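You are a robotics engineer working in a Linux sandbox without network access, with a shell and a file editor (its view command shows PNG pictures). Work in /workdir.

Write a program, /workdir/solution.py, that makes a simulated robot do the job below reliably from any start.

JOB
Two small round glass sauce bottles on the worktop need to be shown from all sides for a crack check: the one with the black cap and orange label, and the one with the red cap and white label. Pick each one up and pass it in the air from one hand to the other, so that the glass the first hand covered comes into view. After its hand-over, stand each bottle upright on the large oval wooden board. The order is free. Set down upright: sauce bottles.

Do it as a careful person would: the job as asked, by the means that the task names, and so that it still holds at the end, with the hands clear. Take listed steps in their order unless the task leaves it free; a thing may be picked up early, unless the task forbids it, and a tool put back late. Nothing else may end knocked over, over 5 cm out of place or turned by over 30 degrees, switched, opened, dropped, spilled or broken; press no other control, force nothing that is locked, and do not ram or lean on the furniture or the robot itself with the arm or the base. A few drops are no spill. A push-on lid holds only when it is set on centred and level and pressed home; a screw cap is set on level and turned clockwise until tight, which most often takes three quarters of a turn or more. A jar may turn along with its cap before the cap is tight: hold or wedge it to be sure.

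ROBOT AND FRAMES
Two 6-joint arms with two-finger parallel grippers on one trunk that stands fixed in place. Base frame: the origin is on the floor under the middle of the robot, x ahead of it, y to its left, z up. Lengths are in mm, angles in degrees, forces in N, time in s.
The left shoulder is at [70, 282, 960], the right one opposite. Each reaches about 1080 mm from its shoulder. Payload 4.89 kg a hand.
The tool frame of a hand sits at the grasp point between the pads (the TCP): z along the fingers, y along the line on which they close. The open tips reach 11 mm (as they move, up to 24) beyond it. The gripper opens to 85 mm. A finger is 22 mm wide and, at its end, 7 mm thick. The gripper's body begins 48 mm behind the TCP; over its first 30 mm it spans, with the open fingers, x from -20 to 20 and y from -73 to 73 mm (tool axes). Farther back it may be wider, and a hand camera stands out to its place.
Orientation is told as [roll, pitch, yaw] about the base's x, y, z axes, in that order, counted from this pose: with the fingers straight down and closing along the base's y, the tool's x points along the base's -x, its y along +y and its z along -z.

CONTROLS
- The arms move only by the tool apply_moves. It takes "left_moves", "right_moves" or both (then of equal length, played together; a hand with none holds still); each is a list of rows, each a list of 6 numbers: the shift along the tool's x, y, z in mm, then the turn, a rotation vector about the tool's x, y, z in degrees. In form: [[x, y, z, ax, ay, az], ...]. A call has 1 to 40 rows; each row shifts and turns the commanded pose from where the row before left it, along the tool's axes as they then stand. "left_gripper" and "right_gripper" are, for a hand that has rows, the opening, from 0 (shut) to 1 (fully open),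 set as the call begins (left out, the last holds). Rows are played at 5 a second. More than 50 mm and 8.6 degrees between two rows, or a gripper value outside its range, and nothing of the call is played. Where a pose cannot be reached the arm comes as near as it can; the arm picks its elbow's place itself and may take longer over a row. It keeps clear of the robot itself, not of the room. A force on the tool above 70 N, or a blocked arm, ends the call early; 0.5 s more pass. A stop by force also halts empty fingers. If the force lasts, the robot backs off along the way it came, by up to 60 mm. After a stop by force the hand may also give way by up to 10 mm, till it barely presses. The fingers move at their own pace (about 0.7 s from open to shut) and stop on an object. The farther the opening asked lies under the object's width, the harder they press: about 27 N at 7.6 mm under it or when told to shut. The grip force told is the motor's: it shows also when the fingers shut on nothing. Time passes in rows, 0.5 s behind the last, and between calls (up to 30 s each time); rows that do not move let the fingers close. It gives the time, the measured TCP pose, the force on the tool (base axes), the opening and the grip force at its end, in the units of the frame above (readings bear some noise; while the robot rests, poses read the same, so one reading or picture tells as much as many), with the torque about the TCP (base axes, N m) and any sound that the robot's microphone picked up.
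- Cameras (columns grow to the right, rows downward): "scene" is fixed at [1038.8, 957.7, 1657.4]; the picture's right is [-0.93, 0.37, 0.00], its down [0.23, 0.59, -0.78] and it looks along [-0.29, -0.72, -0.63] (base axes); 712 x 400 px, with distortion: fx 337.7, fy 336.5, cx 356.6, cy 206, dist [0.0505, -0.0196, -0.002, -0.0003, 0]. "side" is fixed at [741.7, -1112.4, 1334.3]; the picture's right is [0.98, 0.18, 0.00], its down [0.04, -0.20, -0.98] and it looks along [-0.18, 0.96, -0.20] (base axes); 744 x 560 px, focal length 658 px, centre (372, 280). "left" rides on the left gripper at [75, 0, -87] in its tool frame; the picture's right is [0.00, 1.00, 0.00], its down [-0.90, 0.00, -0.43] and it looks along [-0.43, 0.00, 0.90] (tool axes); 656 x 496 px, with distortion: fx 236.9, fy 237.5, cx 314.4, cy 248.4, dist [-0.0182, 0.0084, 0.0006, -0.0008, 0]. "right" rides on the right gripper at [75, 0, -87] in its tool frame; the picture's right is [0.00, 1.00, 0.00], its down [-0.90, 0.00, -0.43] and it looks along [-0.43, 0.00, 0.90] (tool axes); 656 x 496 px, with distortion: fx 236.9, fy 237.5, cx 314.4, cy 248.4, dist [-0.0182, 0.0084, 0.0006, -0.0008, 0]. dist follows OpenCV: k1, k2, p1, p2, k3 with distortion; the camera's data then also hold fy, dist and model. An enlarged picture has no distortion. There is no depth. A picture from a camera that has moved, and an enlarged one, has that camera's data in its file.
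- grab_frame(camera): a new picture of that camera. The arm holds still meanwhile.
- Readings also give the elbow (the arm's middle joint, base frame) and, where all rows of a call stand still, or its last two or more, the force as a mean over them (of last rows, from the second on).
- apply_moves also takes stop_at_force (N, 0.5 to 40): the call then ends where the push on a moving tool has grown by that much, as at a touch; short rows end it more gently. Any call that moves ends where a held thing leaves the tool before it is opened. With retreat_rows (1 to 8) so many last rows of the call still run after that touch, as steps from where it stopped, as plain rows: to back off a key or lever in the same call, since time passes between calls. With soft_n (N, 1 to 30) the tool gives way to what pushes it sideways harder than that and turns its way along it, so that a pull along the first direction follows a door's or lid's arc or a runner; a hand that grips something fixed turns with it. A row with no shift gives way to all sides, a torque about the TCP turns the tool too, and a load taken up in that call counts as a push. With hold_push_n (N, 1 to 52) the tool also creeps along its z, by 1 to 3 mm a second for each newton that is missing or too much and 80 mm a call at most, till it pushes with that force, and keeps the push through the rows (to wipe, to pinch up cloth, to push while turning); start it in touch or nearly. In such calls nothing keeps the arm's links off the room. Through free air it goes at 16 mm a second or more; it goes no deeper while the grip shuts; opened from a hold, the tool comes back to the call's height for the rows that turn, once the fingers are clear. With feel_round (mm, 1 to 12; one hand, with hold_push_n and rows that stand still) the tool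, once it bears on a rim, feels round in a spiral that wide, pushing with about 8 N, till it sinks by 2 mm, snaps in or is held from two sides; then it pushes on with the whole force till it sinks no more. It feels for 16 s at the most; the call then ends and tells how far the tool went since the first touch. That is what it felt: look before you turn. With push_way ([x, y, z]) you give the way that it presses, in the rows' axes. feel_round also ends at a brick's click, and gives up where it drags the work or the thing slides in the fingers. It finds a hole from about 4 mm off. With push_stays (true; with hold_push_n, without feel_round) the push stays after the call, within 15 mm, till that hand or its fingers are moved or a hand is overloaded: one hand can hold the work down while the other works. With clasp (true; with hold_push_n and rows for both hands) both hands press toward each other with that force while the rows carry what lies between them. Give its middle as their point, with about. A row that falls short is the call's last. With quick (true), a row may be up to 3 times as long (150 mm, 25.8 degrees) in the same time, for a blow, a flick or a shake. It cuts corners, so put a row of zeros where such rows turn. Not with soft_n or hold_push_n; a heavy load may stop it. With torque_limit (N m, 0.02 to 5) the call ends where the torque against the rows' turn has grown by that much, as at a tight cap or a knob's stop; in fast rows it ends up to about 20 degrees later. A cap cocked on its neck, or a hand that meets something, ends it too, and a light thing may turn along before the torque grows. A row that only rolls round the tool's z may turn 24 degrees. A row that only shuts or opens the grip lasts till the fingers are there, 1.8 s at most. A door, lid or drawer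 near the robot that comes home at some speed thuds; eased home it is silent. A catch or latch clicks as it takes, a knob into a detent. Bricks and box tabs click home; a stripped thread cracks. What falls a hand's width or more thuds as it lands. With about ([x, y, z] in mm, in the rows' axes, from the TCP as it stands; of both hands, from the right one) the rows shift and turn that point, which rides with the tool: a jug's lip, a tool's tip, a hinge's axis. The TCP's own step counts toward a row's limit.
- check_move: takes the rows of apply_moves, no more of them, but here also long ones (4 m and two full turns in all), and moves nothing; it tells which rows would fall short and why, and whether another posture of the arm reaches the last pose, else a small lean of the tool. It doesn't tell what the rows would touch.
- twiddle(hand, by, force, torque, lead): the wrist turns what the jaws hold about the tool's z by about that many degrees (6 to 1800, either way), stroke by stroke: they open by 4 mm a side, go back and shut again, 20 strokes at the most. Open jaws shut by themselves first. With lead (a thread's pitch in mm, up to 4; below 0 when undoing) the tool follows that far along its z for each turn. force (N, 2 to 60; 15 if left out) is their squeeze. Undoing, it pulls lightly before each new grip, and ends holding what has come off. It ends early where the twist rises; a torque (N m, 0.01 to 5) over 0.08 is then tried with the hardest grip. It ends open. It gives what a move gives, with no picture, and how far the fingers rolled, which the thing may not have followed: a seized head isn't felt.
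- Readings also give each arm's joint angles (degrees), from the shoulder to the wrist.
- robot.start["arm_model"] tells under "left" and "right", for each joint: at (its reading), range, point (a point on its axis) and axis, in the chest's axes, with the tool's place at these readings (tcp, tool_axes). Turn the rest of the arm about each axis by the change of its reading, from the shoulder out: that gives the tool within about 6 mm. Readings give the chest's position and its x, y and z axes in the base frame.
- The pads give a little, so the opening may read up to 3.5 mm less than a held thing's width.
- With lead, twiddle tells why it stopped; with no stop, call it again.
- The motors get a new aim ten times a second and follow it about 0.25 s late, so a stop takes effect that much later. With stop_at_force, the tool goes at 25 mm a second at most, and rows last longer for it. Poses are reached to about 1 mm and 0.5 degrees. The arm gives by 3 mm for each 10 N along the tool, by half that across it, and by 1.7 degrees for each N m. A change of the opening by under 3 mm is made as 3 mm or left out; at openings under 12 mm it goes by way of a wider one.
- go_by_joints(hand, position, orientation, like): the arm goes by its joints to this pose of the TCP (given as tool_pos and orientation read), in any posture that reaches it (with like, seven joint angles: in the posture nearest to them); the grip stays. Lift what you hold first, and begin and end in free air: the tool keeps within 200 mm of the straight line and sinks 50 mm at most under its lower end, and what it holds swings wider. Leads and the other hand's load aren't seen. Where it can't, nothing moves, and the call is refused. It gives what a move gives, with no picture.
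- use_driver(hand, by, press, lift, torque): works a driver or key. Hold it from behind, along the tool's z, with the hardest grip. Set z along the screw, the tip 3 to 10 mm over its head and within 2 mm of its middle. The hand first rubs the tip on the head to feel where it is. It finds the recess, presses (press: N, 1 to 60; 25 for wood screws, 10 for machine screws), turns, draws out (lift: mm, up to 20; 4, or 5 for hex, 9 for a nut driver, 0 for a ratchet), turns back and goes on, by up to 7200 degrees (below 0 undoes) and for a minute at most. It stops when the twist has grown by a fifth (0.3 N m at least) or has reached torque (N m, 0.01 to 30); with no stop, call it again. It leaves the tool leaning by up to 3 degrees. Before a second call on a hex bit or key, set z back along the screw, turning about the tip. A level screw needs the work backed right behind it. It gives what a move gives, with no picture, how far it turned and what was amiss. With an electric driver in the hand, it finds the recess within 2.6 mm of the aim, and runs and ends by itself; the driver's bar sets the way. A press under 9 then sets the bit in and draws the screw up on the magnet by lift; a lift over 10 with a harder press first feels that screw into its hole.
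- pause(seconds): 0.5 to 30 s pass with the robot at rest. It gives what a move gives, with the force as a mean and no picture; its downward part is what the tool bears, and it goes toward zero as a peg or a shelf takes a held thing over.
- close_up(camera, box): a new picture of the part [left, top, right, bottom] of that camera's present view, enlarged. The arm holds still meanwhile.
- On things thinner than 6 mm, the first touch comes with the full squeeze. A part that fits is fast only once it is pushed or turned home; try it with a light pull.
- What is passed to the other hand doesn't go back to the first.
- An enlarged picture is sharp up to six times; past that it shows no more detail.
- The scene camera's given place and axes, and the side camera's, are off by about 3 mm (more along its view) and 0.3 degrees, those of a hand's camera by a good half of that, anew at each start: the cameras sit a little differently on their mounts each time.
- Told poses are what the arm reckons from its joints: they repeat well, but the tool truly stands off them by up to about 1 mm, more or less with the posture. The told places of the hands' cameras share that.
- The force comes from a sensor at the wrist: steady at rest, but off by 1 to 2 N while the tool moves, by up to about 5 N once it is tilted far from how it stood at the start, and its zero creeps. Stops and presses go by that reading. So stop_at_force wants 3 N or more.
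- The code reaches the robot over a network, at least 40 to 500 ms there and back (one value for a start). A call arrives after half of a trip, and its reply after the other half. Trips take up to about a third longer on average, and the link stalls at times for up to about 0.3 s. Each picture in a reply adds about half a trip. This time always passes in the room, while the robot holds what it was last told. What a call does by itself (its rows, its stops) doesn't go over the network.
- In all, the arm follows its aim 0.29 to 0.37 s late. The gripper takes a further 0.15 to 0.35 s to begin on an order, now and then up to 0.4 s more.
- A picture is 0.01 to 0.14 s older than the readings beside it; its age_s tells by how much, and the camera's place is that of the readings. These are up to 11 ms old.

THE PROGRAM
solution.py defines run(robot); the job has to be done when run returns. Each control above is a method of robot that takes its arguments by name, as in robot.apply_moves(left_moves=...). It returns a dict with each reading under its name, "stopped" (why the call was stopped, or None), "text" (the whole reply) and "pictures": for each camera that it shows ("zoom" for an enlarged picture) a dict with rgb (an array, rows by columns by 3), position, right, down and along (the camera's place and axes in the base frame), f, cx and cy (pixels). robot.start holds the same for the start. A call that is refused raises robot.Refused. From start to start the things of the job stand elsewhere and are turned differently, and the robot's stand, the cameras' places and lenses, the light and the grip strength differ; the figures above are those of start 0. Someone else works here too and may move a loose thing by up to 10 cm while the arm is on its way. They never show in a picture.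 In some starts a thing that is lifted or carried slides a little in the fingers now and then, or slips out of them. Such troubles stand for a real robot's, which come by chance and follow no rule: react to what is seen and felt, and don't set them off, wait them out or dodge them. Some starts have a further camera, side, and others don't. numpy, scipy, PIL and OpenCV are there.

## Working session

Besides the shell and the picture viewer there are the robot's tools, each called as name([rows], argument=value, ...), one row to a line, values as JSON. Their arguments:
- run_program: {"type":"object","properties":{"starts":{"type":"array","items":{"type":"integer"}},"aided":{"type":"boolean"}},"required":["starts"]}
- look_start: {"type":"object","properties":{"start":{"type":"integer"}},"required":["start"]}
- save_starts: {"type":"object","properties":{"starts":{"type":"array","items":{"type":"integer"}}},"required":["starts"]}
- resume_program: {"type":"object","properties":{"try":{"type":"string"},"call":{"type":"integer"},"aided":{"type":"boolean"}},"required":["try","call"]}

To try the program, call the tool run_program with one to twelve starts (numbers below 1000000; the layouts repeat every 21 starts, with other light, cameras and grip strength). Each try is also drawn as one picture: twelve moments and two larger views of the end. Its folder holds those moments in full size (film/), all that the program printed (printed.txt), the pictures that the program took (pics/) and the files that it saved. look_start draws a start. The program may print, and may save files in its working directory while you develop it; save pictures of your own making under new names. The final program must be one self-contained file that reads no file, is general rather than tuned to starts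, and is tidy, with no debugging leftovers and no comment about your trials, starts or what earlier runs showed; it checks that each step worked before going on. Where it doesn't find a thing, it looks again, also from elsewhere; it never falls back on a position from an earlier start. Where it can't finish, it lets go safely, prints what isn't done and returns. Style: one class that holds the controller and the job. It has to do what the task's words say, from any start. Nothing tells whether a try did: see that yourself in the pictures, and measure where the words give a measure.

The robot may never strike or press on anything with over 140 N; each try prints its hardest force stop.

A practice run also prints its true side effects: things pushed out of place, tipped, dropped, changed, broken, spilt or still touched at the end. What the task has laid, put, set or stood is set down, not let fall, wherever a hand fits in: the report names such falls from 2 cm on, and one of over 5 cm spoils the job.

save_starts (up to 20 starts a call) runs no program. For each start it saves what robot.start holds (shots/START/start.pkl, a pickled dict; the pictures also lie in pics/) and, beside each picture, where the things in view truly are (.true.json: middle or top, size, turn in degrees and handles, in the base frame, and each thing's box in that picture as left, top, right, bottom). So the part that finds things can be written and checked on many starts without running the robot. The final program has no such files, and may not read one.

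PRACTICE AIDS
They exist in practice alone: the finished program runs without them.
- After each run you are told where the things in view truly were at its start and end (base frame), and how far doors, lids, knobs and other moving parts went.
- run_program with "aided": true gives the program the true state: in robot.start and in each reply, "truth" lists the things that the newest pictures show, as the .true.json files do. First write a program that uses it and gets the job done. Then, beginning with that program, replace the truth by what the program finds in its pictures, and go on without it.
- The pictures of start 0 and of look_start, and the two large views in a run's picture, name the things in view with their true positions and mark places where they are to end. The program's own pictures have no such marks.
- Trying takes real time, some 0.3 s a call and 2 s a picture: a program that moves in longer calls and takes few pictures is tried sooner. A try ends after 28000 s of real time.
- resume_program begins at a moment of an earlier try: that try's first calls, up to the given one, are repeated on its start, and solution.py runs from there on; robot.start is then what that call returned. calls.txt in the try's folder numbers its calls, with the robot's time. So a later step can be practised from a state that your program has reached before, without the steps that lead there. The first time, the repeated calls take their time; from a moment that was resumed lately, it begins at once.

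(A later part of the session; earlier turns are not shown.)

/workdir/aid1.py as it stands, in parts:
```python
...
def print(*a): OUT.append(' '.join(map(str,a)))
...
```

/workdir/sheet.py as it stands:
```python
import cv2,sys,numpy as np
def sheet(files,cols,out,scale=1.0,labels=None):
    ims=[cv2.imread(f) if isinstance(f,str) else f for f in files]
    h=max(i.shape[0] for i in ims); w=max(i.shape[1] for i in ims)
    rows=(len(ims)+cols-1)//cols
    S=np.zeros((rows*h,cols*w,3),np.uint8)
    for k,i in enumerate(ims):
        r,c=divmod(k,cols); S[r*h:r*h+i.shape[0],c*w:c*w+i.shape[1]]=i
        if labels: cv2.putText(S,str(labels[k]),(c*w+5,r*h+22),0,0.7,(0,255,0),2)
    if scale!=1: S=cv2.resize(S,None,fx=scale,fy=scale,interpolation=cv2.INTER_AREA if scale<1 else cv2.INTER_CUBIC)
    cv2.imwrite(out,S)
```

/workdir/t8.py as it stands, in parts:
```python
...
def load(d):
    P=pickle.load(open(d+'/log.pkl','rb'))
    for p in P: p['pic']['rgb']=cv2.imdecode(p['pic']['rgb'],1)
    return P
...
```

```bash
cd /workdir && cat src/c_geom.py src/z_debug.py src/h_topple.py
```

```text
# ------------------------------------------------------------------ poses and shapes
# A pose is a pair of the tool's place and a matrix whose columns are its axes.

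FINGERS_DOWN = np.diag([-1.0, 1.0, -1.0])


def other_hand(hand):
    return HANDS[hand == HANDS[0]]


def heading(yaw):
    return np.array([np.cos(np.radians(yaw)), np.sin(np.radians(yaw)), 0.0])


def bearing(vector):
    return np.degrees(np.arctan2(vector[1], vector[0]))


def aim(yaw, pitch):
    """Tool axes with the camera on top and the fingers pointing to yaw, pitch below level."""
    along = np.cos(np.radians(pitch)) * heading(yaw) - np.sin(np.radians(pitch)) * UP
    closing = heading(yaw - 90)
    return np.column_stack([np.cross(closing, along), closing, along])


def pose_at(x, y, z, yaw, pitch):
    return np.array([x, y, z], float), aim(yaw, pitch)


def taking_pose(bottle, foot, axis, yaw):
    return foot + bottle.lower_grip * axis, aim(yaw, TAKING_PITCH)


def shifted(pose, back=0.0, up=0.0):
    """The pose drawn back from where the fingers point, on the level, and raised."""
    place, axes = pose
    return place - back * np.cross(UP, axes[:, 1]) + up * UP, axes


def backed(pose, distance):
    """The pose drawn back along the fingers."""
    return pose[0] - distance * pose[1][:, 2], pose[1]


def between(start, goal, shares):
    turn = Rotation.from_matrix(start[1].T @ goal[1]).as_rotvec()
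    return [(start[0] + share * (goal[0] - start[0]),
             start[1] @ Rotation.from_rotvec(share * turn).as_matrix()) for share in shares]


def span(start, goal):
    """The length of a move, with a degree counted as 6 mm."""
    turn = np.degrees(Rotation.from_matrix(start[1].T @ goal[1]).magnitude())
    return max(np.linalg.norm(goal[0] - start[0]), 6 * turn)


def along_route(route):
    """Poses along a route, some 20 mm apart."""
    return [pose for start, goal in zip(route, route[1:])
            for pose in between(start, goal, np.linspace(0, 1, int(span(start, goal) / 20) + 2)[1:])]


def chain(start, end, radius, count):
    """Spheres (x, y, z, radius) along a line."""
    return np.column_stack([np.linspace(start, end, count), np.full(count, radius)])


def hand_spheres(pose, opening):
    half = opening / 2
    parts = [chain((0, 0, -125), (0, 0, -260), 42, 6), chain((0, 0, -70), (0, 0, -95), 22, 2),
             [(80, 0, -99, 20), (-40, 0, -104, 22)]]
    for sign in (1, -1):
        parts += [chain((x, sign * (half + 4), 14), (x, sign * (half + 4), -25), 5, 6) for x in (-7, 7)]
        parts.append(chain((0, sign * (half + 14), -40), (0, sign * 52, -88), 17, 4))
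    spheres = np.vstack(parts)
    spheres[:, :3] = pose[0] + spheres[:, :3] @ pose[1].T
    return spheres


def finger_hulls(pose, opening):
    """Corner points of the parts of a gripper that show in its own camera."""
    def corners(xs, ys, zs):
        return [(x, y, z) for x in xs for y in ys for z in zs]

    half = opening / 2
    parts = [corners((-12, 12), (-40, 40), (-80, -46))]
    for s in (1, -1):
        parts.append(corners((-12, 12), (s * (half - 1), s * (half + 9)), (-28, 25 - half / 3.3)))
        parts.append(corners((-18, 18), (s * (half - 4), s * (half + 32)), (-36, -28))
                     + corners((-18, 18), (s * 5, s * 70), (-75,)))
    return [pose[0] + np.array(part) @ pose[1].T for part in parts]


def bottle_spheres(bottle, foot, axis):
    radius = bottle.radius
    return np.vstack([chain(foot + radius * axis, foot + bottle.body * axis, radius + 1, 7),
                      chain(foot + bottle.body * axis, foot + (bottle.top - 10) * axis, 18, 5)])


def hull_points(spheres):
    rays = unit(np.array([ray for ray in product((-1, 0, 1), repeat=3) if any(ray)]))
    return (spheres[:, None, :3] + spheres[:, None, 3:] * rays).reshape(-1, 3)


def gap(spheres, others):
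    distances = np.linalg.norm(spheres[:, None, :3] - others[None, :, :3], axis=2)
    return (distances - spheres[:, 3:] - others[:, 3]).min(initial=np.inf)


def measure_arm(model, chest):
    """The lengths of an arm, from its joints' axes."""
    points, axes = np.array(model["point"]), np.array(model["axis"])
    return SimpleNamespace(
        base=points[0] + chest, inward=-np.sign(points[0, 1]),
        upper=np.linalg.norm(np.cross(points[3] - points[1], axes[1])),
        fore=np.linalg.norm(np.cross(points[4] - points[3], axes[1])),
        offset=abs((points[5] - points[0]) @ axes[1]),
        wrist=abs((points[6] - points[5]) @ axes[5]),
        hand=abs((model["tcp"] - points[5]) @ axes[6]))


def arm_spheres(arm, pose):
    """The forearm and wrist; None where the pose is out of reach.

    The arm is taken to be in DOWN_POSTURE for fingers that point steeply down, else in LEVEL_POSTURE.
    """
    along = pose[1][:, 2]
    wrist = pose[0] - arm.hand * along
    distance = np.linalg.norm((wrist - arm.base) * FLAT)
    if distance < 2 * arm.offset:
        return None
    yaw = bearing(wrist - arm.base) - arm.inward * np.degrees(np.arcsin(arm.offset / distance))
    lateral = heading(yaw + 90)
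    hinge = np.cross(along, lateral) * np.sign(along[2] + 0.75)
    if np.linalg.norm(hinge) < 0.3:
        return None
    knuckle = wrist + arm.wrist * unit(hinge)
    fore_end = knuckle - arm.inward * arm.offset * lateral
    length, outward = np.linalg.norm(fore_end - arm.base), unit(fore_end - arm.base)
    if length > arm.upper + arm.fore - 3:
        return None
    part = (arm.upper ** 2 - arm.fore ** 2 + length ** 2) / (2 * length)
    elbow = arm.base + part * outward + np.sqrt(arm.upper ** 2 - part ** 2) * np.cross(outward, lateral)
    if unit(hinge) @ unit(fore_end - elbow) > 0.905 or unit(hinge) @ pose[1][:, 0] < -0.99:
        return None  # a wrist joint is at its end
    return np.vstack([chain(elbow, fore_end, 64, 10), chain(fore_end, knuckle, 62, 4),
                      chain(knuckle, wrist, 45, 4)])


# ---- development logging
import pickle as _pk, traceback as _tb, inspect as _in
_OUT=[];_PICS=[]
def _log(*a): _OUT.append(' '.join(map(str,a)))
def _i(v): return '['+','.join('%.0f'%x for x in v)+']'
_fit=fit_bottle
def fit_bottle(views,bottle,*a,**k):
    r=_fit(views,bottle,*a,**k)
    who=[f.function for f in _in.stack(0)[1:6]]
    _log('    fit',bottle.cap,'/'.join(w for w in who if w not in('run','handle','fit_resting','<listcomp>','see_in_hand','locate_bottles','candidates','<module>','main')),_i(r[0]),'lean',_i(np.degrees(r[1][:2])),'%.2f'%r[2]);return r
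_fb=find_board
def find_board(v):
    r=_fb(v);_log('    board',_i(r[0]),'%.2f'%r[1]);return r
class Dbg(BottleJob):
    def call(s,control,**a):
        r=super().call(control,**a);s.n=getattr(s,'n',0)+1
        who='/'.join(f.function for f in _in.stack(0)[1:6] if f.function not in('run','handle','push','move','view_of','view','<listcomp>','<module>','main'))
        R=s.readings
        if r['pictures']:
            p=dict(next(iter(r['pictures'].values())));p['rgb']=cv2.imencode('.png',p['rgb'])[1]
            _PICS.append(dict(n=s.n,tag=who,cam=a['camera'],pic=p,truth=r.get('truth'),st={k:v for k,v in R.items() if k.startswith(('left','right'))}))
        else:
            t=' '.join(f"{t['name'][:2]}{_i(np.array(t['centre'])-[0,0,t['size'][2]/2*(t['tilt']<45)])}t{t['tilt']}" for t in r.get('truth') or [] if 'sauce bottle' in t['name'] or 'wood board' in t['name'])
            ex=[l[:110] for l in r['text'].split('\n') if not l.startswith(('left_','right_','chest','time_s','left joints','right joints'))]
            _log(s.n,'%.1f'%R['time_s'],who+':',t,*[f"| {h[0].upper()}{_i(R[h+'_tool_pos'])} w{R[h+'_grip_width']} f{R[h+'_gripper_force']:.0f} F{_i(R[h+'_contact_force'])}" for h in HANDS],ex or '')
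        return r
    def let_go(s):
        _log('!!!',_tb.format_exc().strip().split('\n')[-1]);super().let_go()
def run(robot):
    try: Dbg(robot).run()
    finally: open('log.txt','w').write('\n'.join(_OUT)+'\n');_pk.dump(_PICS,open('log.pkl','wb'))

class Stage(Dbg):
    def stage(s):
        rng=np.random.default_rng(int(abs(s.robot.start['left_tool_pos'][0]*10)))
        s.turn_wrists_over();s.survey();hand,b=s.next_task();s.pick(hand,b)
        onboard=rng.random()<.4
        foot=s.board_place(rng.uniform(-170,60),rng.uniform(-10,30),BOARD_TOP) if onboard else np.array([rng.uniform(760,830),min(rng.uniform(-330,-200),s.board[1]-450),WORKTOP])
        yaw=bearing(foot-s.arms[hand].base)+rng.uniform(-10,40)
        s.travel('left',pose_at(*PARKING['left']))
        s.travel(hand,s.upright_pose(hand,foot+42*UP,yaw))
        p,R=s.upright_pose(hand,foot+20*UP,yaw);mode=rng.choice(['left','right','away'])
        T=Rotation.from_rotvec(np.radians(32)*dict(left=-heading(yaw),right=heading(yaw),away=heading(yaw+90))[mode]).as_matrix()
        f=foot+20*UP
        s.move(hand,(f+T@(p-f),T@R),60);s.lower(hand,foot[2]+12);s.release(hand)
        print('staged',b.cap,_i(foot),'yaw %.0f'%yaw,mode);_log('=== staged')
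        b.axis=UP;b.foot=foot
def run(robot):
    j=Stage(robot)
    try: j.stage();j.run()
    finally: open('log.txt','w').write('\n'.join(_OUT)+'\n');_pk.dump(_PICS,open('log.pkl','wb'))
```

```bash
cd /workdir && sed -n 1,420p src/d_job.py
```

```text
class BottleJob:
    """The controller and the job. A step that doesn't work out raises RuntimeError."""

    def __init__(self, robot):
        self.robot = robot
        self.readings = dict(robot.start)
        chest = np.array(robot.start["chest position"])
        self.arms = {hand: measure_arm(robot.start["arm_model"][hand], chest) for hand in HANDS}
        self.board = None  # x, y and turn
        self.holds = {}    # by hand: its bottle, with that one's foot and axis in the tool's frame
        self.bottles = [SimpleNamespace(
            **shape,
            foot=None, axis=None,  # where it is, if that is known
            taker=None,            # the hand that it was passed to
            stood=False,           # whether that hand has set it down
            failed_ways=[],        # directions from which it could not be taken
        ) for shape in BOTTLES]

    # -------------------------------------------------------------- moving

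    def call(self, control, **arguments):
        try:
            reply = getattr(self.robot, control)(**arguments)
        except self.robot.Refused as refusal:
            raise RuntimeError(f"{control} was refused: {refusal}") from refusal
        self.readings.update(reply)
        return reply

    def pose(self, hand, readings=None):
        readings = readings or self.readings
        turn = Rotation.from_euler("xyz", readings[f"{hand}_orientation"], degrees=True)
        return np.array(readings[f"{hand}_tool_pos"]), turn.as_matrix() @ FINGERS_DOWN

    def opening(self, hand):
        return self.readings[f"{hand}_grip_width"]

    def push(self, hand, goal, speed, **options):
        """One straight move that eases in and out; gives why it was stopped, if it was."""
        start = self.pose(hand)
        count = int(np.clip(np.ceil(span(start, goal) * np.pi / 2 / (speed * 0.2)), 2, 40))
        poses = between(start, goal, (1 - np.cos(np.linspace(0, np.pi, count + 1))) / 2)
        rows = [[*(axes.T @ (next_place - place)),
                 *Rotation.from_matrix(axes.T @ next_axes).as_rotvec(degrees=True)]
                for (place, axes), (next_place, next_axes) in zip(poses, poses[1:])]
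        return self.call("apply_moves", **{f"{hand}_moves": np.round(rows, 4).tolist()},
                         **options)["stopped"]

    def move(self, hand, goal, speed=120, **options):
        """A straight move that has to arrive, with the load still in the hand."""
        stopped = self.push(hand, goal, speed, **options)
        if hand in self.holds:
            self.check_width(hand)
        if stopped or span(self.pose(hand), goal) > 12:
            raise RuntimeError(f"the {hand} hand did not arrive: {stopped or 'out of reach'}")

    def grip(self, hand, opening):
        self.call("apply_moves", **{f"{hand}_moves": [[0] * 6],
                                    f"{hand}_gripper": opening / FULL_OPENING})

    def obstacles(self, without=None):
        known = [b for b in self.bottles if b.foot is not None and b is not without]
        return np.vstack([np.empty((0, 4))] + [bottle_spheres(b, b.foot, b.axis) for b in known])

    def clearance(self, hand, poses, obstacles, opening=FULL_OPENING):
        """The least gap of an arm and its load to the obstacles; -inf if out of reach."""
        least = np.inf
        for pose in poses:
            arm = arm_spheres(self.arms[hand], pose)
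            if arm is None:
                return -np.inf
            parts = [arm, hand_spheres(pose, opening)]
            if hand in self.holds:
                parts.append(bottle_spheres(self.holds[hand].bottle, *self.load_at(hand, pose)))
            least = min(least, gap(np.vstack(parts), obstacles))
        return least

    def travel(self, hand, goal):
        """Go to a pose on the shortest way that is clear of the bottles and the other arm."""
        start, hold, other = self.pose(hand), self.holds.get(hand), other_hand(hand)
        if span(start, goal) < 4:
            return
        parts = [self.obstacles(hold and hold.bottle), hand_spheres(self.pose(other), FULL_OPENING),
                 arm_spheres(self.arms[other], self.pose(other))]
        obstacles = np.vstack([part for part in parts if part is not None])

        def room(route):
            return self.clearance(hand, along_route(route), obstacles, self.opening(hand))

        def detours(pose):
            rise = max(0, OVERPASS - pose[0][2])
            return [[], [shifted(pose, 90)], [shifted(pose, 0, rise)], [shifted(pose, 90, rise)]]

        routes = [[start, *out, *home, goal] for out in detours(start) for home in detours(goal)]
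        routes.sort(key=lambda route: sum(map(span, route, route[1:])) + 40 * len(route))
        enough = np.clip(room([goal, goal]) - 3, 3, 25)
        route = next((route for route in routes if room(route) >= enough), None)
        route = route or max(routes, key=room)
        if room(route) < 3:
            raise RuntimeError(f"the {hand} hand has no clear way")
        for pose in route[1:]:
            self.move(hand, pose, 120 if hold else 230)

    def travel_both(self, goals):
        """Bring both hands to their poses, first the one that makes room for the other."""
        def inward_step(hand):
            return self.arms[hand].inward * (goals[hand][0] - self.pose(hand)[0])[1]

        for hand in sorted(HANDS, key=inward_step):
            self.travel(hand, goals[hand])

    def wrist_is_over(self, hand):
        return self.readings[f"{hand}_joint angles"][5] < 0

    def change_posture(self, hand, pose, posture):
        turn = Rotation.from_matrix(pose[1] @ FINGERS_DOWN).as_euler("xyz", degrees=True)
        stopped = self.call("go_by_joints", hand=hand, position=pose[0].tolist(),
                            orientation=turn.tolist(), like=posture)["stopped"]
        if stopped or self.wrist_is_over(hand) != (posture is LEVEL_POSTURE):
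            raise RuntimeError(f"the {hand} arm did not change its posture")

    def turn_wrists_over(self):
        """Bring both arms into the posture for level hands, in free air."""
        for hand in HANDS:
            if not self.wrist_is_over(hand) and self.pose(hand)[0][2] < OVERPASS - 70:
                self.travel(hand, self.changeover(hand, self.pose(hand)))
        for places, hand in product((LOOKOUTS[0], LOOKOUTS[0], PARKING, LOOKOUTS[1]), HANDS):
            if not self.wrist_is_over(hand):
                with suppress(RuntimeError):
                    self.change_posture(hand, pose_at(*places[hand]), LEVEL_POSTURE)
        if not all(map(self.wrist_is_over, HANDS)):
            raise RuntimeError("a wrist could not be turned over")

    def changeover(self, hand, pose):
        """The pose swung round with the arm to the place where it changes its posture."""
        base, place = self.arms[hand].base, np.array(CHANGEOVER[hand], float)
        swing = bearing(place - base) - bearing(pose[0] - base)
        return place, Rotation.from_euler("z", swing, degrees=True).as_matrix() @ pose[1]

    # -------------------------------------------------------------- seeing

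    def lens(self, hand):
        """The data that a picture of the hand's camera would have now."""
        first_place, first_axes = self.pose(hand, self.robot.start)
        place, axes = self.pose(hand)
        lens, change = dict(self.robot.start["pictures"][hand]), axes @ first_axes.T
        lens["position"] = place + change @ (lens["position"] - first_place)
        lens.update({name: change @ lens[name] for name in ("right", "down", "along")})
        return lens

    def view(self, camera, box=None, hidden=()):
        """A new view from a camera, or of a box in its picture, with its own fingers blanked."""
        if box:
            picture = self.call("close_up", camera=camera, box=box)["pictures"]["zoom"]
        else:
            picture = self.call("grab_frame", camera=camera)["pictures"][camera]
        fingers = finger_hulls(self.pose(camera), self.opening(camera)) if camera in HANDS else []
        return make_view(picture, [*fingers, *hidden])

    def view_of(self, bottle, camera, margin):
        """A view enlarged to a bottle's place, with the other bottle blanked if that is in front."""
        lens, spheres = self.lens(camera), bottle_spheres(bottle, bottle.foot, bottle.axis)
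        others, eye = self.obstacles(bottle), np.array([[*lens["position"], 0]])
        in_front = (gap(others, eye) < gap(spheres, eye)
                    and np.all((others[:, :3] - lens["position"]) @ lens["along"] > 40))
        return self.view(camera, frame_box(lens, spheres + (0, 0, 0, margin)),
                         [hull_points(others)] if in_front else [])

    def look_from(self, lookouts):
        views = []
        for places in lookouts:
            self.travel_both({hand: pose_at(*places[hand]) for hand in HANDS})
            views += [self.view(hand) for hand in HANDS]
        return views

    def on_board(self, places, inset=0.0):
        """Which places lie over the board, at least inset from its rim."""
        offsets, turn = places[..., :2] - self.board[:2], self.board[2]
        along, across = offsets @ heading(turn + 90)[:2], offsets @ heading(turn)[:2]
        return np.hypot(along / (BOARD_HALF[0] - inset), across / (BOARD_HALF[1] - inset)) < 1

    def board_place(self, along, across, height):
        x, y, turn = self.board
        return np.array([x, y, height]) + along * heading(turn + 90) + across * heading(turn)

    def grounded(self, places):
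        """The points of the worktop or the board that lie under the places."""
        return places * FLAT + np.where(self.on_board(places), BOARD_TOP, WORKTOP)[..., None] * UP

    def facing(self, hand, place):
        """A pose above the bottles' height from which the hand's camera faces a place."""
        base = self.arms[hand].base
        yaw, distance = bearing(place - base), np.linalg.norm((place - base) * FLAT)
        return base * FLAT + np.clip(distance - 330, 510, 640) * heading(yaw) + 1200 * UP, aim(yaw, 25)

    def search(self, bottle, views, area, step, lying, count):
        """The likeliest poses of a bottle that stands, or lies, in an area."""
        (near, right), (far, left) = area
        places = np.mgrid[near:far:step, right:left:step, 0:1].reshape(3, -1).T
        for other in self.bottles:
            if other is not bottle and other.foot is not None:
                middle = other.foot + other.body / 2 * other.axis
                places = places[np.linalg.norm((places - middle) * FLAT, axis=1) > 40]
        if not lying:
            return find_bottle(views, bottle, self.grounded(places), np.tile(UP, (len(places), 1)), count)
        halves = bottle.body / 2 * np.array([heading(yaw) for yaw in range(0, 360, 10)])
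        feet, shoulders = (self.grounded(places[:, None] + sign * halves).reshape(-1, 3)
                           for sign in (-1, 1))
        return find_bottle(views, bottle, feet + bottle.radius * UP, unit(shoulders - feet), count)

    def find_again(self, bottle):
        """Look for a bottle round its last place; gives how far off it is, inf if it isn't there."""
        last, lying = bottle.foot, not is_upright(bottle.axis)
        middle = np.clip((last + bottle.body / 2 * bottle.axis)[:2], *WORK_AREA)
        area = np.clip([middle - 110, middle + 110], *WORK_AREA)
        views = [self.view_of(bottle, camera, 70) for camera in HANDS]
        foot, axis, score = self.search(bottle, views, area, 5.0 if lying else 3.0, lying, 2)[0]
        if score < SURE_MATCH:
            return np.inf
        bottle.foot, bottle.axis = foot if lying else self.grounded(foot), axis
        return np.linalg.norm(bottle.foot - last)

    def confirm(self, bottle):
        """Face a bottle's supposed place with both cameras, and forget it if nothing is there."""
        self.travel_both({hand: self.facing(hand, bottle.foot) for hand in HANDS})
        if self.find_again(bottle) == np.inf:
            bottle.foot = bottle.axis = None

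    def survey(self):
        """Find the bottles: where they were, else from the lookouts, else from others, fallen too."""
        for bottle in self.bottles:
            if bottle.foot is not None:
                self.confirm(bottle)
        views = []
        for lookouts, ways in ((LOOKOUTS, [False]), (OTHER_LOOKOUTS, [False, True])):
            if all(bottle.foot is not None for bottle in self.bottles):
                return
            views += self.look_from(lookouts)
            board, score = find_board([*views, self.view("scene")])
            if score < BOARD_MATCH:
                continue
            self.board = board
            for bottle in self.bottles:
                if bottle.foot is None:
                    found = [pose for lying in ways for pose in self.search(
                        bottle, views, WORK_AREA, 9.0 if lying else 5.0, lying, 3)]
                    for foot, axis, score in sorted(found, key=lambda pose: -pose[2]):
                        if bottle.foot is None and score > 0.4:
                            bottle.foot, bottle.axis = foot, axis
                            self.confirm(bottle)

    def board_has_moved(self):
        """Look at the board again, and take its new place if the old one no longer fits."""
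        views = [self.view(camera) for camera in (*HANDS, "scene")]
        board, score = find_board(views)
        old, new = board_score(views, np.array([self.board, board]), 18)
        moved = score > BOARD_MATCH and old < new / 2
        self.board = board if moved else self.board
        return moved

    # -------------------------------------------------------------- holding

    def load_at(self, hand, pose):
        """Foot and axis of what the hand holds, were the hand at that pose."""
        hold = self.holds[hand]
        return pose[0] + pose[1] @ hold.foot, pose[1] @ hold.axis

    def note_hold(self, hand, bottle, foot, axis):
        """Keep how a bottle sits in a hand; across the fingers the pads centre and square it."""
        place, axes = self.pose(hand)
        self.holds[hand] = SimpleNamespace(bottle=bottle, foot=(foot - place) @ axes * (1, 0, 1),
                                           axis=unit(axis @ axes * (1, 0, 1)))

    def grip_height(self, hand):
        return -self.holds[hand].foot @ self.holds[hand].axis

    def upright_pose(self, hand, foot, yaw):
        """The hand's pose in which its bottle is upright with the foot at that place."""
        hold = self.holds[hand]
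        axes = aim(yaw, np.degrees(np.arctan2(-hold.axis[2], hold.axis[0])))
        return foot - axes @ hold.foot, axes

    def grips_body(self, hand, bottle):
        return abs(self.opening(hand) - 2 * bottle.radius + 1) < 4

    def check_width(self, hand):
        bottle = self.holds[hand].bottle
        bottle.foot, bottle.axis = self.load_at(hand, self.pose(hand))
        if not self.grips_body(hand, bottle):
            raise RuntimeError(f"the {hand} hand does not hold the {bottle.name} by its body")

    def see_in_hand(self, hand, bottle, camera):
        """Foot and axis of a bottle between a hand's fingers, where it may have slid or swung.

        The hand's own camera tells only how far it has slid.
        """
        place, axes = self.pose(hand)
        from_aside, height = camera != hand, (place - bottle.foot) @ bottle.axis
        frame = np.column_stack([np.cross(bottle.axis, axes[:, 1]), axes[:, 1], bottle.axis])
        middle, lower = bottle.foot + height * bottle.axis, bottle.foot - 18 * bottle.axis
        foot, axis, score = fit_bottle([self.view_of(bottle, camera, 45)], bottle, lower, bottle.axis,
                                       (9, 6, 27), (0.25 * from_aside, 0, 0), height + 18, frame)
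        if score < FAIR_MATCH:
            raise RuntimeError(f"the {bottle.name} is not between the {hand} hand's fingers")
        # What is smaller than the camera's own errors is no change.
        change = (foot + height * axis - middle) @ frame * (from_aside, 0, 1)
        change *= abs(change) > (6, 0, 4)
        axis = axis if np.linalg.norm(axis - bottle.axis) > 0.05 else bottle.axis
        return middle + frame @ change - height * axis, axis

    def check_hold(self, hand, camera):
        self.check_width(hand)
        bottle = self.holds[hand].bottle
        self.note_hold(hand, bottle, *self.see_in_hand(hand, bottle, camera))
        self.check_width(hand)
        if self.grip_height(hand) > bottle.body - 4:
            raise RuntimeError(f"the {bottle.name} has slid down in the {hand} hand")

    def lower(self, hand, surface):
        """Go down until the bottle rests on something; gives whether it does."""
        for _ in range(4):
            start = self.pose(hand)
            over = self.load_at(hand, start)[0][2] - surface
            stopped = self.push(hand, shifted(start, up=-max(over, 0) - 12), 30, stop_at_force=4)
            if not stopped or self.opening(hand) < 10:
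                return False
            sunk = start[0][2] - self.pose(hand)[0][2]
            if sunk < 3 or sunk > over - 5:  # an early stop counts once it repeats
                return True
        return False

    def release(self, hand):
        """Open the hand and draw it straight back."""
        self.grip(hand, FULL_OPENING)
        if self.opening(hand) < FULL_OPENING - 6:
            raise RuntimeError(f"the {hand} hand did not open")
        self.holds.pop(hand, None)
        self.move(hand, backed(self.pose(hand), 120))

    # -------------------------------------------------------------- picking up

    def level_grasps(self, hand, bottle):
        """Grasps on a standing bottle: (pose, the route to it, what speaks against it)."""
        target = bottle.foot + bottle.upper_grip * UP
        straight = bearing(target - self.arms[hand].base)
        for turn in range(-30, 31, 5):
            for pitch, short in ((8, 3), (4, 3), (0, 3), (0, 8), (0, 13)):
                grasp = backed((target, aim(straight + turn, pitch)), short)
                if arm_spheres(self.arms[hand], shifted(grasp, 3, 30)) is not None:
                    route = [backed(grasp, 170), grasp, shifted(grasp, 5, 30)]
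                    yield grasp, route, 0.35 * abs(turn) - 0.3 * pitch + 0.5 * short
                    break

    def steep_grasps(self, hand, bottle):
        """Grasps from above on a fallen bottle, in the same form."""
        target = bottle.foot + bottle.upper_grip * bottle.axis + 3 * UP
        for turn, roll, lean in product((0, -10, 10), (0, -12, 12, -22, 22), (0, 15, 30)):
            tilt = Rotation.from_euler("XY", (roll, -lean), degrees=True).as_matrix()
            grasp = target, aim(bearing(bottle.axis) + turn, 90) @ tilt
            route = [self.changeover(hand, grasp), shifted(backed(grasp, 170), up=25), grasp]
            yield grasp, route, 0.8 * abs(turn) + 0.4 * abs(roll) + 0.2 * lean

    def plan_pick(self, hand, bottle):
        """The merit and the pose of the best grasp on a bottle's upper body, if there is one."""
        grasps = self.level_grasps if is_upright(bottle.axis) else self.steep_grasps
        obstacles, plans = self.obstacles(bottle), [(-np.inf, None)]
        for grasp, route, cost in grasps(hand, bottle):
            room = self.clearance(hand, along_route(route), obstacles, 2 * bottle.radius + 26)
            failures = sum(way @ grasp[1][:, 2] > 0.99 for way in bottle.failed_ways)
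            if room > 2:
                plans.append((min(room, 22) - cost - 25 * failures, grasp))
        return max(plans, key=lambda plan: plan[0])

    def grasp_on(self, hand, bottle):
        _, grasp = self.plan_pick(hand, bottle)
        if grasp is None:
            raise RuntimeError(f"the {hand} hand has no way to the {bottle.name}")
        return grasp

    def approach(self, hand, bottle):
        """Bring the open fingers round a bottle, looking on the way whether it has been moved."""
        self.grip(hand, 2 * bottle.radius + 26)
        for _ in range(4):
            self.travel(hand, shifted(backed(self.grasp_on(hand, bottle), 170), up=25))
            for other in self.bottles:
                if other is not bottle and other.foot is not None and not other.stood:
                    self.find_again(other)
            if self.find_again(bottle) > 12:
                continue
            (place, axes), foot = self.grasp_on(hand, bottle), bottle.foot
            self.travel(hand, backed((place, axes), 62))
            if self.find_again(bottle) < 12:
                bottle.foot = (bottle.foot + foot) / 2
                self.move(hand, (place + bottle.foot - foot, axes), 60, stop_at_force=8)
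                self.see_in_hand(hand, bottle, hand)
                return
            self.move(hand, backed(self.pose(hand), 100))
        raise RuntimeError(f"the {bottle.name} is not where it was")

    def pick(self, hand, bottle):
        """Take a bottle and bring it out, upright, over the free front of the worktop."""
        fallen = not is_upright(bottle.axis)
        self.travel_both({each: self.facing(each, bottle.foot) for each in HANDS})
        if fallen:
            self.change_posture(hand, self.changeover(hand, self.grasp_on(hand, bottle)), DOWN_POSTURE)
        try:
            self.approach(hand, bottle)
        except RuntimeError:
            bottle.failed_ways.append(self.pose(hand)[1][:, 2])
            raise
        bottle.stood = False
        self.grip(hand, 0)
        self.note_hold(hand, bottle, bottle.foot, bottle.axis)
        self.check_width(hand)
        self.move(hand, backed(self.pose(hand), 30) if fallen else shifted(self.pose(hand), 5, 30), 60)
        self.check_hold(hand, hand)
        if fallen:
            self.move(hand, backed(self.pose(hand), 140))
            self.travel(hand, self.changeover(hand, self.pose(hand)))
```

```bash
cd /workdir && sed -n 421,900p src/d_job.py
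```

```text
            upright = self.upright_pose(hand, self.pose(hand)[0] - bottle.upper_grip * UP, 0)
            self.change_posture(hand, upright, LEVEL_POSTURE)
            self.check_hold(hand, hand)
        else:
            self.move(hand, shifted(self.pose(hand), 20, max(0, CARRY_HEIGHT - bottle.foot[2])), 60)
            self.move(hand, shifted(self.pose(hand), max(0, bottle.foot[0] - self.board[0] - 70)))

    # -------------------------------------------------------------- handing over and setting down

    def plan_meeting(self, giver, taker, bottle):
        """Where over the board the hands meet: the bottle's foot and the two hands' yaws."""
        side, obstacles, plans = self.arms[giver].inward, self.obstacles(bottle), []
        for along, across, rise, turn in product((170, 110, 220), (15, -25), (0, 30, 60), (0, 14)):
            foot = self.board_place(-side * along, across, CARRY_HEIGHT + rise)
            giver_yaw, taker_yaw = bearing(foot) + side * (turn + np.array([60, -60]))
            poses = {giver: self.upright_pose(giver, foot, giver_yaw),
                     taker: taking_pose(bottle, foot, UP, taker_yaw)}
            room = min(self.clearance(hand, [backed(pose, back) for back in (0, 65, 130)], obstacles)
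                       for hand, pose in poses.items())
            cost = 0.3 * rise + 0.1 * turn + 0.04 * abs(along - 170) + 0.05 * abs(across - 15)
            plans.append((min(room, 35) - cost, room, foot, giver_yaw, taker_yaw))
        _, room, *plan = max(plans, key=lambda plan: plan[0])
        if room < 8:
            raise RuntimeError("there is no room for the hand-over")
        return plan

    def hand_over(self, giver, taker, bottle):
        """The taker grips below the giver, which then uncovers its part of the glass."""
        foot, giver_yaw, taker_yaw = self.plan_meeting(giver, taker, bottle)
        self.travel(taker, pose_at(*PARKING[taker]))
        self.travel(giver, self.upright_pose(giver, foot, giver_yaw))
        self.grip(taker, FULL_OPENING)
        self.travel(taker, backed(taking_pose(bottle, foot, UP, taker_yaw), 140))
        for _ in range(3):
            self.check_hold(giver, taker)
            if span(self.pose(giver), self.upright_pose(giver, foot, giver_yaw)) < 12:
                break
            self.move(giver, self.upright_pose(giver, foot, giver_yaw), 60)
        self.move(taker, taking_pose(bottle, bottle.foot, bottle.axis, taker_yaw), 100)
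        self.check_width(giver)
        self.grip(taker, 0)
        if not self.grips_body(taker, bottle) or self.readings[f"{taker}_gripper_force"] < 10:
            raise RuntimeError(f"the {taker} hand got no firm hold of the {bottle.name}")
        self.note_hold(taker, bottle, bottle.foot, bottle.axis)
        self.release(giver)
        self.check_hold(taker, giver)
        bottle.taker = taker

    def plan_standing(self, hand, bottle):
        """A free spot near the board's middle and the hand's yaw there."""
        side, obstacles, plans = self.arms[hand].inward, self.obstacles(bottle), []
        spots = ((-75, 45), (85, -15), (-75, -30), (85, 45), (0, 0), (150, 0), (-150, 0))
        for (rank, (along, across)), turn in product(enumerate(spots), (0, 20, 40, -15)):
            foot = self.board_place(side * along, across, BOARD_TOP)
            yaw = bearing(foot - self.arms[hand].base) + side * turn
            pose = self.upright_pose(hand, foot, yaw)
            room = self.clearance(hand, [pose, shifted(pose, up=42), backed(pose, 120)], obstacles)
            plans.append((min(room, 50) - 3 * rank - 0.1 * abs(turn), room, foot, yaw))
        _, room, *plan = max(plans, key=lambda plan: plan[0])
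        if room < 8:
            raise RuntimeError("there is no free spot on the board")
        return plan

    def stand_on_board(self, hand, bottle):
        for _ in range(3):
            foot, yaw = self.plan_standing(hand, bottle)
            self.travel(hand, self.upright_pose(hand, foot + (CARRY_HEIGHT - BOARD_TOP) * UP, yaw))
            if not self.board_has_moved():
                break
        self.check_hold(hand, other_hand(hand))
        self.move(hand, self.upright_pose(hand, foot + 18 * UP, yaw), 60)
        if not self.lower(hand, BOARD_TOP):
            raise RuntimeError(f"the {bottle.name} did not meet the board")
        self.check_width(hand)
        bottle.stood = True
        self.release(hand)

    # -------------------------------------------------------------- the job

    def is_done(self, bottle):
        """Whether it was set down after its hand-over and is seen standing well on the board."""
        return (bottle.stood and bottle.foot is not None and is_upright(bottle.axis)
                and self.on_board(bottle.foot, bottle.radius + 15))

    def next_task(self):
        """The hand and the bottle to go on with: what is near and free to take."""
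        tasks = []
        for bottle, hand in product(self.bottles, HANDS):
            if bottle.foot is not None and not self.is_done(bottle) and bottle.taker in (None, hand):
                merit, grasp = self.plan_pick(hand, bottle)
                if grasp is not None:
                    distance = np.linalg.norm(bottle.foot - self.arms[hand].base)
                    tasks.append((merit - 0.1 * distance, hand, bottle))
        if not tasks:
            raise RuntimeError("no bottle that is left can be seen and reached")
        return max(tasks, key=lambda task: task[0])[1:]

    def handle(self, hand, bottle):
        self.pick(hand, bottle)
        if bottle.taker is None:
            self.hand_over(hand, other_hand(hand), bottle)
        self.stand_on_board(bottle.taker, bottle)

    def let_go(self):
        """After a mishap: set down what is held where it is, and draw the hands back."""
        for hand in sorted(HANDS, key=lambda hand: hand in self.holds):
            with suppress(RuntimeError):
                if list(self.holds) == [hand] and self.opening(hand) > 10:
                    self.lower(hand, WORKTOP)
                if hand in self.holds or self.opening(hand) < 60:
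                    self.release(hand)
                elif gap(hand_spheres(self.pose(hand), FULL_OPENING), self.obstacles()) < 60:
                    self.move(hand, backed(self.pose(hand), 120))

    def run(self):
        for _ in range(ROUNDS):
            try:
                self.turn_wrists_over()
                self.survey()
                if all(map(self.is_done, self.bottles)):
                    break
                self.handle(*self.next_task())
            except RuntimeError as mishap:
                print(f"Looking again, as {mishap}.")
                self.let_go()
        with suppress(RuntimeError):
            self.travel_both({hand: pose_at(*PARKING[hand]) for hand in HANDS})
        for bottle in self.bottles:
            if self.is_done(bottle):
                print(f"The {bottle.name} was handed over and stands on the board.")
            elif bottle.taker:
                print(f"Not done: the {bottle.name} was handed over, but is not stood on the board.")
            else:
                print(f"Not done: the {bottle.name} was neither handed over nor stood on the board.")


def run(robot):
    BottleJob(robot).run()
```

```bash
cd /workdir && tail -40 solution.py; ls runs | tail -12; cat an.py; cat t8.py; cat t15.py
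```

```text
                if hand in self.holds or self.opening(hand) < 60:
                    self.release(hand)
                elif gap(hand_spheres(self.pose(hand), FULL_OPENING), self.obstacles()) < 60:
                    self.move(hand, backed(self.pose(hand), 120))

    def run(self):
        for _ in range(ROUNDS):
            try:
                self.turn_wrists_over()
                self.survey()
                if all(map(self.is_done, self.bottles)):
                    break
                self.handle(*self.next_task())
            except RuntimeError as mishap:
                print(f"Looking again, as {mishap}.")
                self.let_go()
        with suppress(RuntimeError):
            self.travel_both({hand: pose_at(*PARKING[hand]) for hand in HANDS})
        for bottle in self.bottles:
            if self.is_done(bottle):
                print(f"The {bottle.name} was handed over and stands on the board.")
            elif bottle.taker:
                print(f"Not done: the {bottle.name} was handed over, but is not stood on the board.")
            else:
                print(f"Not done: the {bottle.name} was neither handed over nor stood on the board.")


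def run(robot):
    BottleJob(robot).run()

def run(robot):
    J=BottleJob.__new__(BottleJob);J.robot=robot;J.readings=dict(robot.start);J.holds={}
    AIMS=((0,0),(46,-15),(46,90),(166,90))
    def go(h,side,aims):
        for y,p in aims:
            g=pose_at(600,-420*side,1230,side*y,p);st=J.push(h,g,200)
            print(h,y,p,[round(x) for x in J.readings[h+'_joint angles']],st,round(span(J.pose(h),g),1),J.readings['time_s'],J.opening(h))
    J.push('left',pose_at(*PARKING['left']),230)
    go('right',1,AIMS[::-1]);go('right',1,AIMS[1:]);go('right',1,AIMS[-2::-1])
    go('left',-1,AIMS);go('left',-1,AIMS[-2::-1])
011_start106
011_start108
011_start117
011_start120
011_start4
011_start6
012_start0
012_start1
012_start2
013_start2
014_start2
015_start2
import re,sys,numpy as np,glob
def vec(s): return np.array([float(x) for x in s.split(',')])
ALL={}
for d in sys.argv[1:]:
    L=open(d+'/log.txt').read().split('\n')
    tr={};hold={};msgs=[];prev=None;fmax=0
    for l in L:
        if l.startswith('!!!'): msgs.append(l[18:])
        m=re.match(r'(\d+) ([\d.]+) (\S*):',l)
        if m:
            old=dict(tr);n=m.group(1)+' '+m.group(3)
            for k,v,t in re.findall(r'(br|ch|ol)\[([-\d,]+)\]t(\d+)',l): tr[k]=(vec(v),int(t))
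            H={h:(vec(p),float(w),float(f),vec(F)) for h,p,w,f,F in re.findall(r'\| ([RL])\[([-\d,]+)\] w([\d.]+) f(-?\d+) F\[([-\d,]+)\]',l)}
            for h,(p,w,f,F) in H.items():
                if np.linalg.norm(F)>14: msgs.append(f'force {n} {h} {F}')
                if w<60:
                    for k in ('br','ch'):
                        if k in tr and np.linalg.norm((tr[k][0]-p)[:2])<30:
                            g=p[2]-tr[k][0][2]
                            if (h,k) in hold and abs(g-hold[h,k])>3.5: msgs.append(f'slide {n} {h} {k} {hold[h,k]:.0f}->{g:.0f}')
                            if tr[k][1]>3 and tr[k][1]!=old[k][1] or (tr[k][1]>2 and 'lower' in n): msgs.append(f'tilt {n} {k} {tr[k][1]}')
                            hold[h,k]=g
                else: hold.pop((h,'br'),0);hold.pop((h,'ch'),0)
            for k in tr:
                if k in old and np.linalg.norm(tr[k][0]-old[k][0])>3.5 and not any(kk==k for _,kk in hold): msgs.append(f'moved {n} {k} {old[k]} {tr[k]}')
            ex=l.split("['",1)[1] if "['" in l else ''
            if ex and 'lower' not in n: msgs.append(f'note {n} {ex[:90]}')
            prev=None
            continue
        m=re.match(r'\s+fit (\w+) (\S+) \[([-\d,]+)\] lean \[([-\d,]+)\] ([-\d.]+)',l)
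        if m and tr:
            k='ch' if m.group(1)=='red' else 'br'
            if k not in tr: continue
            e=vec(m.group(3))-tr[k][0];s=float(m.group(5));tag=m.group(2).replace('find_bottle/search/','')
            if np.linalg.norm(e[:2])<25:
                if prev!=(k,tag): ALL.setdefault(tag,[]).append((np.linalg.norm(e[:2]),e[2],s,np.linalg.norm(vec(m.group(4))),d.split('start')[1]));prev=(k,tag)
            else: ALL.setdefault('false '+tag,[]).append((0,0,s,0,d.split('start')[1]))
        m=re.match(r'\s+board \[([-\d,]+)\] ([-\d.]+)',l)
        if m and 'ol' in tr: ALL.setdefault('board',[]).append((np.linalg.norm(vec(m.group(1))[:2]-tr['ol'][0][:2]),0,float(m.group(2)),0,d.split('start')[1]))
    if msgs: print(d[5:],' ; '.join(msgs)[:700])
for t,v in sorted(ALL.items()):
    v=np.array(v,float)
    print(t,len(v),f"max {v[:,2].max():.2f}@{v[v[:,2].argmax(),4]:.0f}" if t.startswith('false') else f"e{v[:,0].max():.0f}@{v[v[:,0].argmax(),4]:.0f} z{v[:,1].min():.0f}..{v[:,1].max():.0f} s{v[:,2].min():.2f}@{v[v[:,2].argmin(),4]:.0f} med{np.median(v[:,2]):.1f} lean{v[:,3].max():.0f}")
import pickle,glob,cv2,numpy as np,sys
from final import *
def load(d):
    P=pickle.load(open(d+'/log.pkl','rb'))
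    for p in P: p['pic']['rgb']=cv2.imdecode(p['pic']['rgb'],1)
    return P
def pose(st,h): return np.array(st[h+'_tool_pos']),Rotation.from_euler('xyz',st[h+'_orientation'],degrees=True).as_matrix()@FINGERS_DOWN
def mv(p): return make_view(p['pic'],finger_hulls(pose(p['st'],p['cam']),p['st'][p['cam']+'_grip_width']) if p['cam'] in HANDS else ())
if __name__=='__main__':
  for d in sorted(glob.glob('runs/00[78]_*')):
    P=load(d)
    b=[t for p in P for t in p['truth'] or [] if 'board' in t['name']][0]
    T=np.array([*b['centre'][:2],(b['yaw']+90)%180-90 if 'yaw' in b else 0]) 
    if 'yaw' not in b: print(b);break
    for i,p in enumerate(P):
        if p['cam']=='scene' and 'stand_on' in p['tag']:
            V=[mv(q) for q in P[i-2:i+1]]
            s=''
            for vs in ([V[0]],[V[1]],[V[2]],V):
                r,sc=find_board(vs);s+=' | e%3.0f %.2f true %.2f'%(np.linalg.norm(r[:2]-T[:2]),sc,board_score(vs,T[None],12)[0])
            print(d[5:],s)
from t8 import *
from sheet import sheet
P=load(sys.argv[1]);a,b=int(sys.argv[2]),int(sys.argv[3]);Q=[p for p in P if a<=p['n']<=b]
sheet([p['pic']['rgb'][:,:,::-1].copy() for p in Q],4,'my/c1.png',0.55,[str(p['n'])+p['cam'] for p in Q])
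```

```bash
cd /workdir && cp -r src src_v2 && python3 - <<'E'
import pickle,glob,numpy as np
A=[]
for f in sorted(glob.glob('shots/*/start.pkl')):
    s=pickle.load(open(f,'rb'))
    A.append([*s['left_tool_pos'],*s['left_orientation'],*s['right_tool_pos'],*s['right_orientation'],*s['chest position'],*s['left_joint angles'],*s['right_joint angles']])
A=np.array(A);np.set_printoptions(suppress=True,linewidth=200)
print(A.min(0));print(A.max(0))
print(s['arm_model']['right']['range'])
E
cat runs/015_start2/printed.txt; for i in 0 1 2; do cat runs/012_start$i/printed.txt | head -8; done
```

```text
[ 382.6   66.  1154.9   -0.1   -0.2   -0.3  362.6 -632.7 1152.1   -0.1   -0.2   -0.3   -0.2   -0.2  959.7   -8.   -12.8    0.    77.1   70.9   89.9   -8.   -56.1  -19.5    0.    78.2   69.7   89.9
  -56. ]
[ 594.9  349.8 1260.9    0.1    0.1    0.1  616.2 -113.2 1260.6    0.1    0.1    0.2    0.3    0.2  960.3   31.4    5.4    0.    92.4   88.1   90.2   31.4   22.     6.6    0.   100.9   88.4   90.1
   22. ]
[[-170.0, 170.0], [-95.0, 112.0], [0.0, 0.0], [2.0, 164.0], [-66.0, 273.0], [-170.0, 170.0], [-175.0, 175.0]]
right 166 90 [-14, 6, 0, 71, 77, 90, 0] None 0.8 221.4 44.7
right 46 90 [-14, 6, 0, 71, 77, 90, 120] None 1.8 228.2 44.7
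right 46 -15 [-43, -6, 0, 128, 118, -15, 85] None 1.4 234.1 44.7
right 0 0 [-27, -17, 0, 112, 5, -63, 0] None 0.6 237.5 44.7
right 46 -15 [-43, -6, 0, 128, 117, -15, 85] None 1.3 241.0 44.7
right 46 90 [-14, 6, 0, 72, 77, 90, 120] None 1.9 247.0 44.7
right 166 90 [-14, 6, 0, 71, 77, 90, 0] None 1.9 253.8 44.7
right 46 90 [-14, 6, 0, 71, 77, 90, 119] None 3.7 260.6 44.7
right 46 -15 [-43, -6, 0, 128, 116, -15, 84] None 2.7 266.6 44.7
right 0 0 [-27, -17, 0, 112, 5, -63, 0] None 0.8 270.0 44.7
left 0 0 [-26, -17, 0, 112, 5, -64, 0] None 2.5 272.4 85.3
left 46 -15 [-43, -6, 0, 128, 118, -15, 85] None 1.0 275.8 85.3
left 46 90 [-14, 6, 0, 71, 77, 90, 120] None 1.5 281.7 85.3
left 166 90 [-14, 6, 0, 71, 77, 90, 0] None 2.0 288.5 85.3
left 46 90 [-14, 6, 0, 71, 77, 90, 120] None 2.1 295.2 85.3
left 46 -15 [-43, -6, 0, 128, 118, -15, 86] None 1.8 301.2 85.3
left 0 0 [-27, -17, 0, 112, 6, -63, 0] None 1.2 304.6 85.3
staged black [771,111,926] yaw 32 left
Looking again, as the left hand has no clear way.
Looking again, as the left hand has no clear way.
Looking again, as the left hand has no clear way.
Looking again, as no bottle that is left can be seen and reached.
Looking again, as no bottle that is left can be seen and reached.
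Looking again, as no bottle that is left can be seen and reached.
Looking again, as no bottle that is left can be seen and reached.
staged black [728,258,926] yaw 40 right
Looking again, as go_by_joints was refused: it found no way there; nothing moved.
Looking again, as the left hand has no clear way.
Looking again, as the left hand has no clear way.
Looking again, as the left hand has no clear way.
Looking again, as go_by_joints was refused: it found no way there; nothing moved.
Looking again, as the left hand has no clear way.
Looking again, as the right hand has no clear way.
staged black [790,56,926] yaw 56 left
Looking again, as go_by_joints was refused: it found no way there; nothing moved.
Looking again, as the right hand has no clear way.
Looking again, as the right hand has no clear way.
Looking again, as the right hand has no clear way.
Looking again, as the right hand has no clear way.
Looking again, as the right hand has no clear way.
Looking again, as the right hand has no clear way.
```

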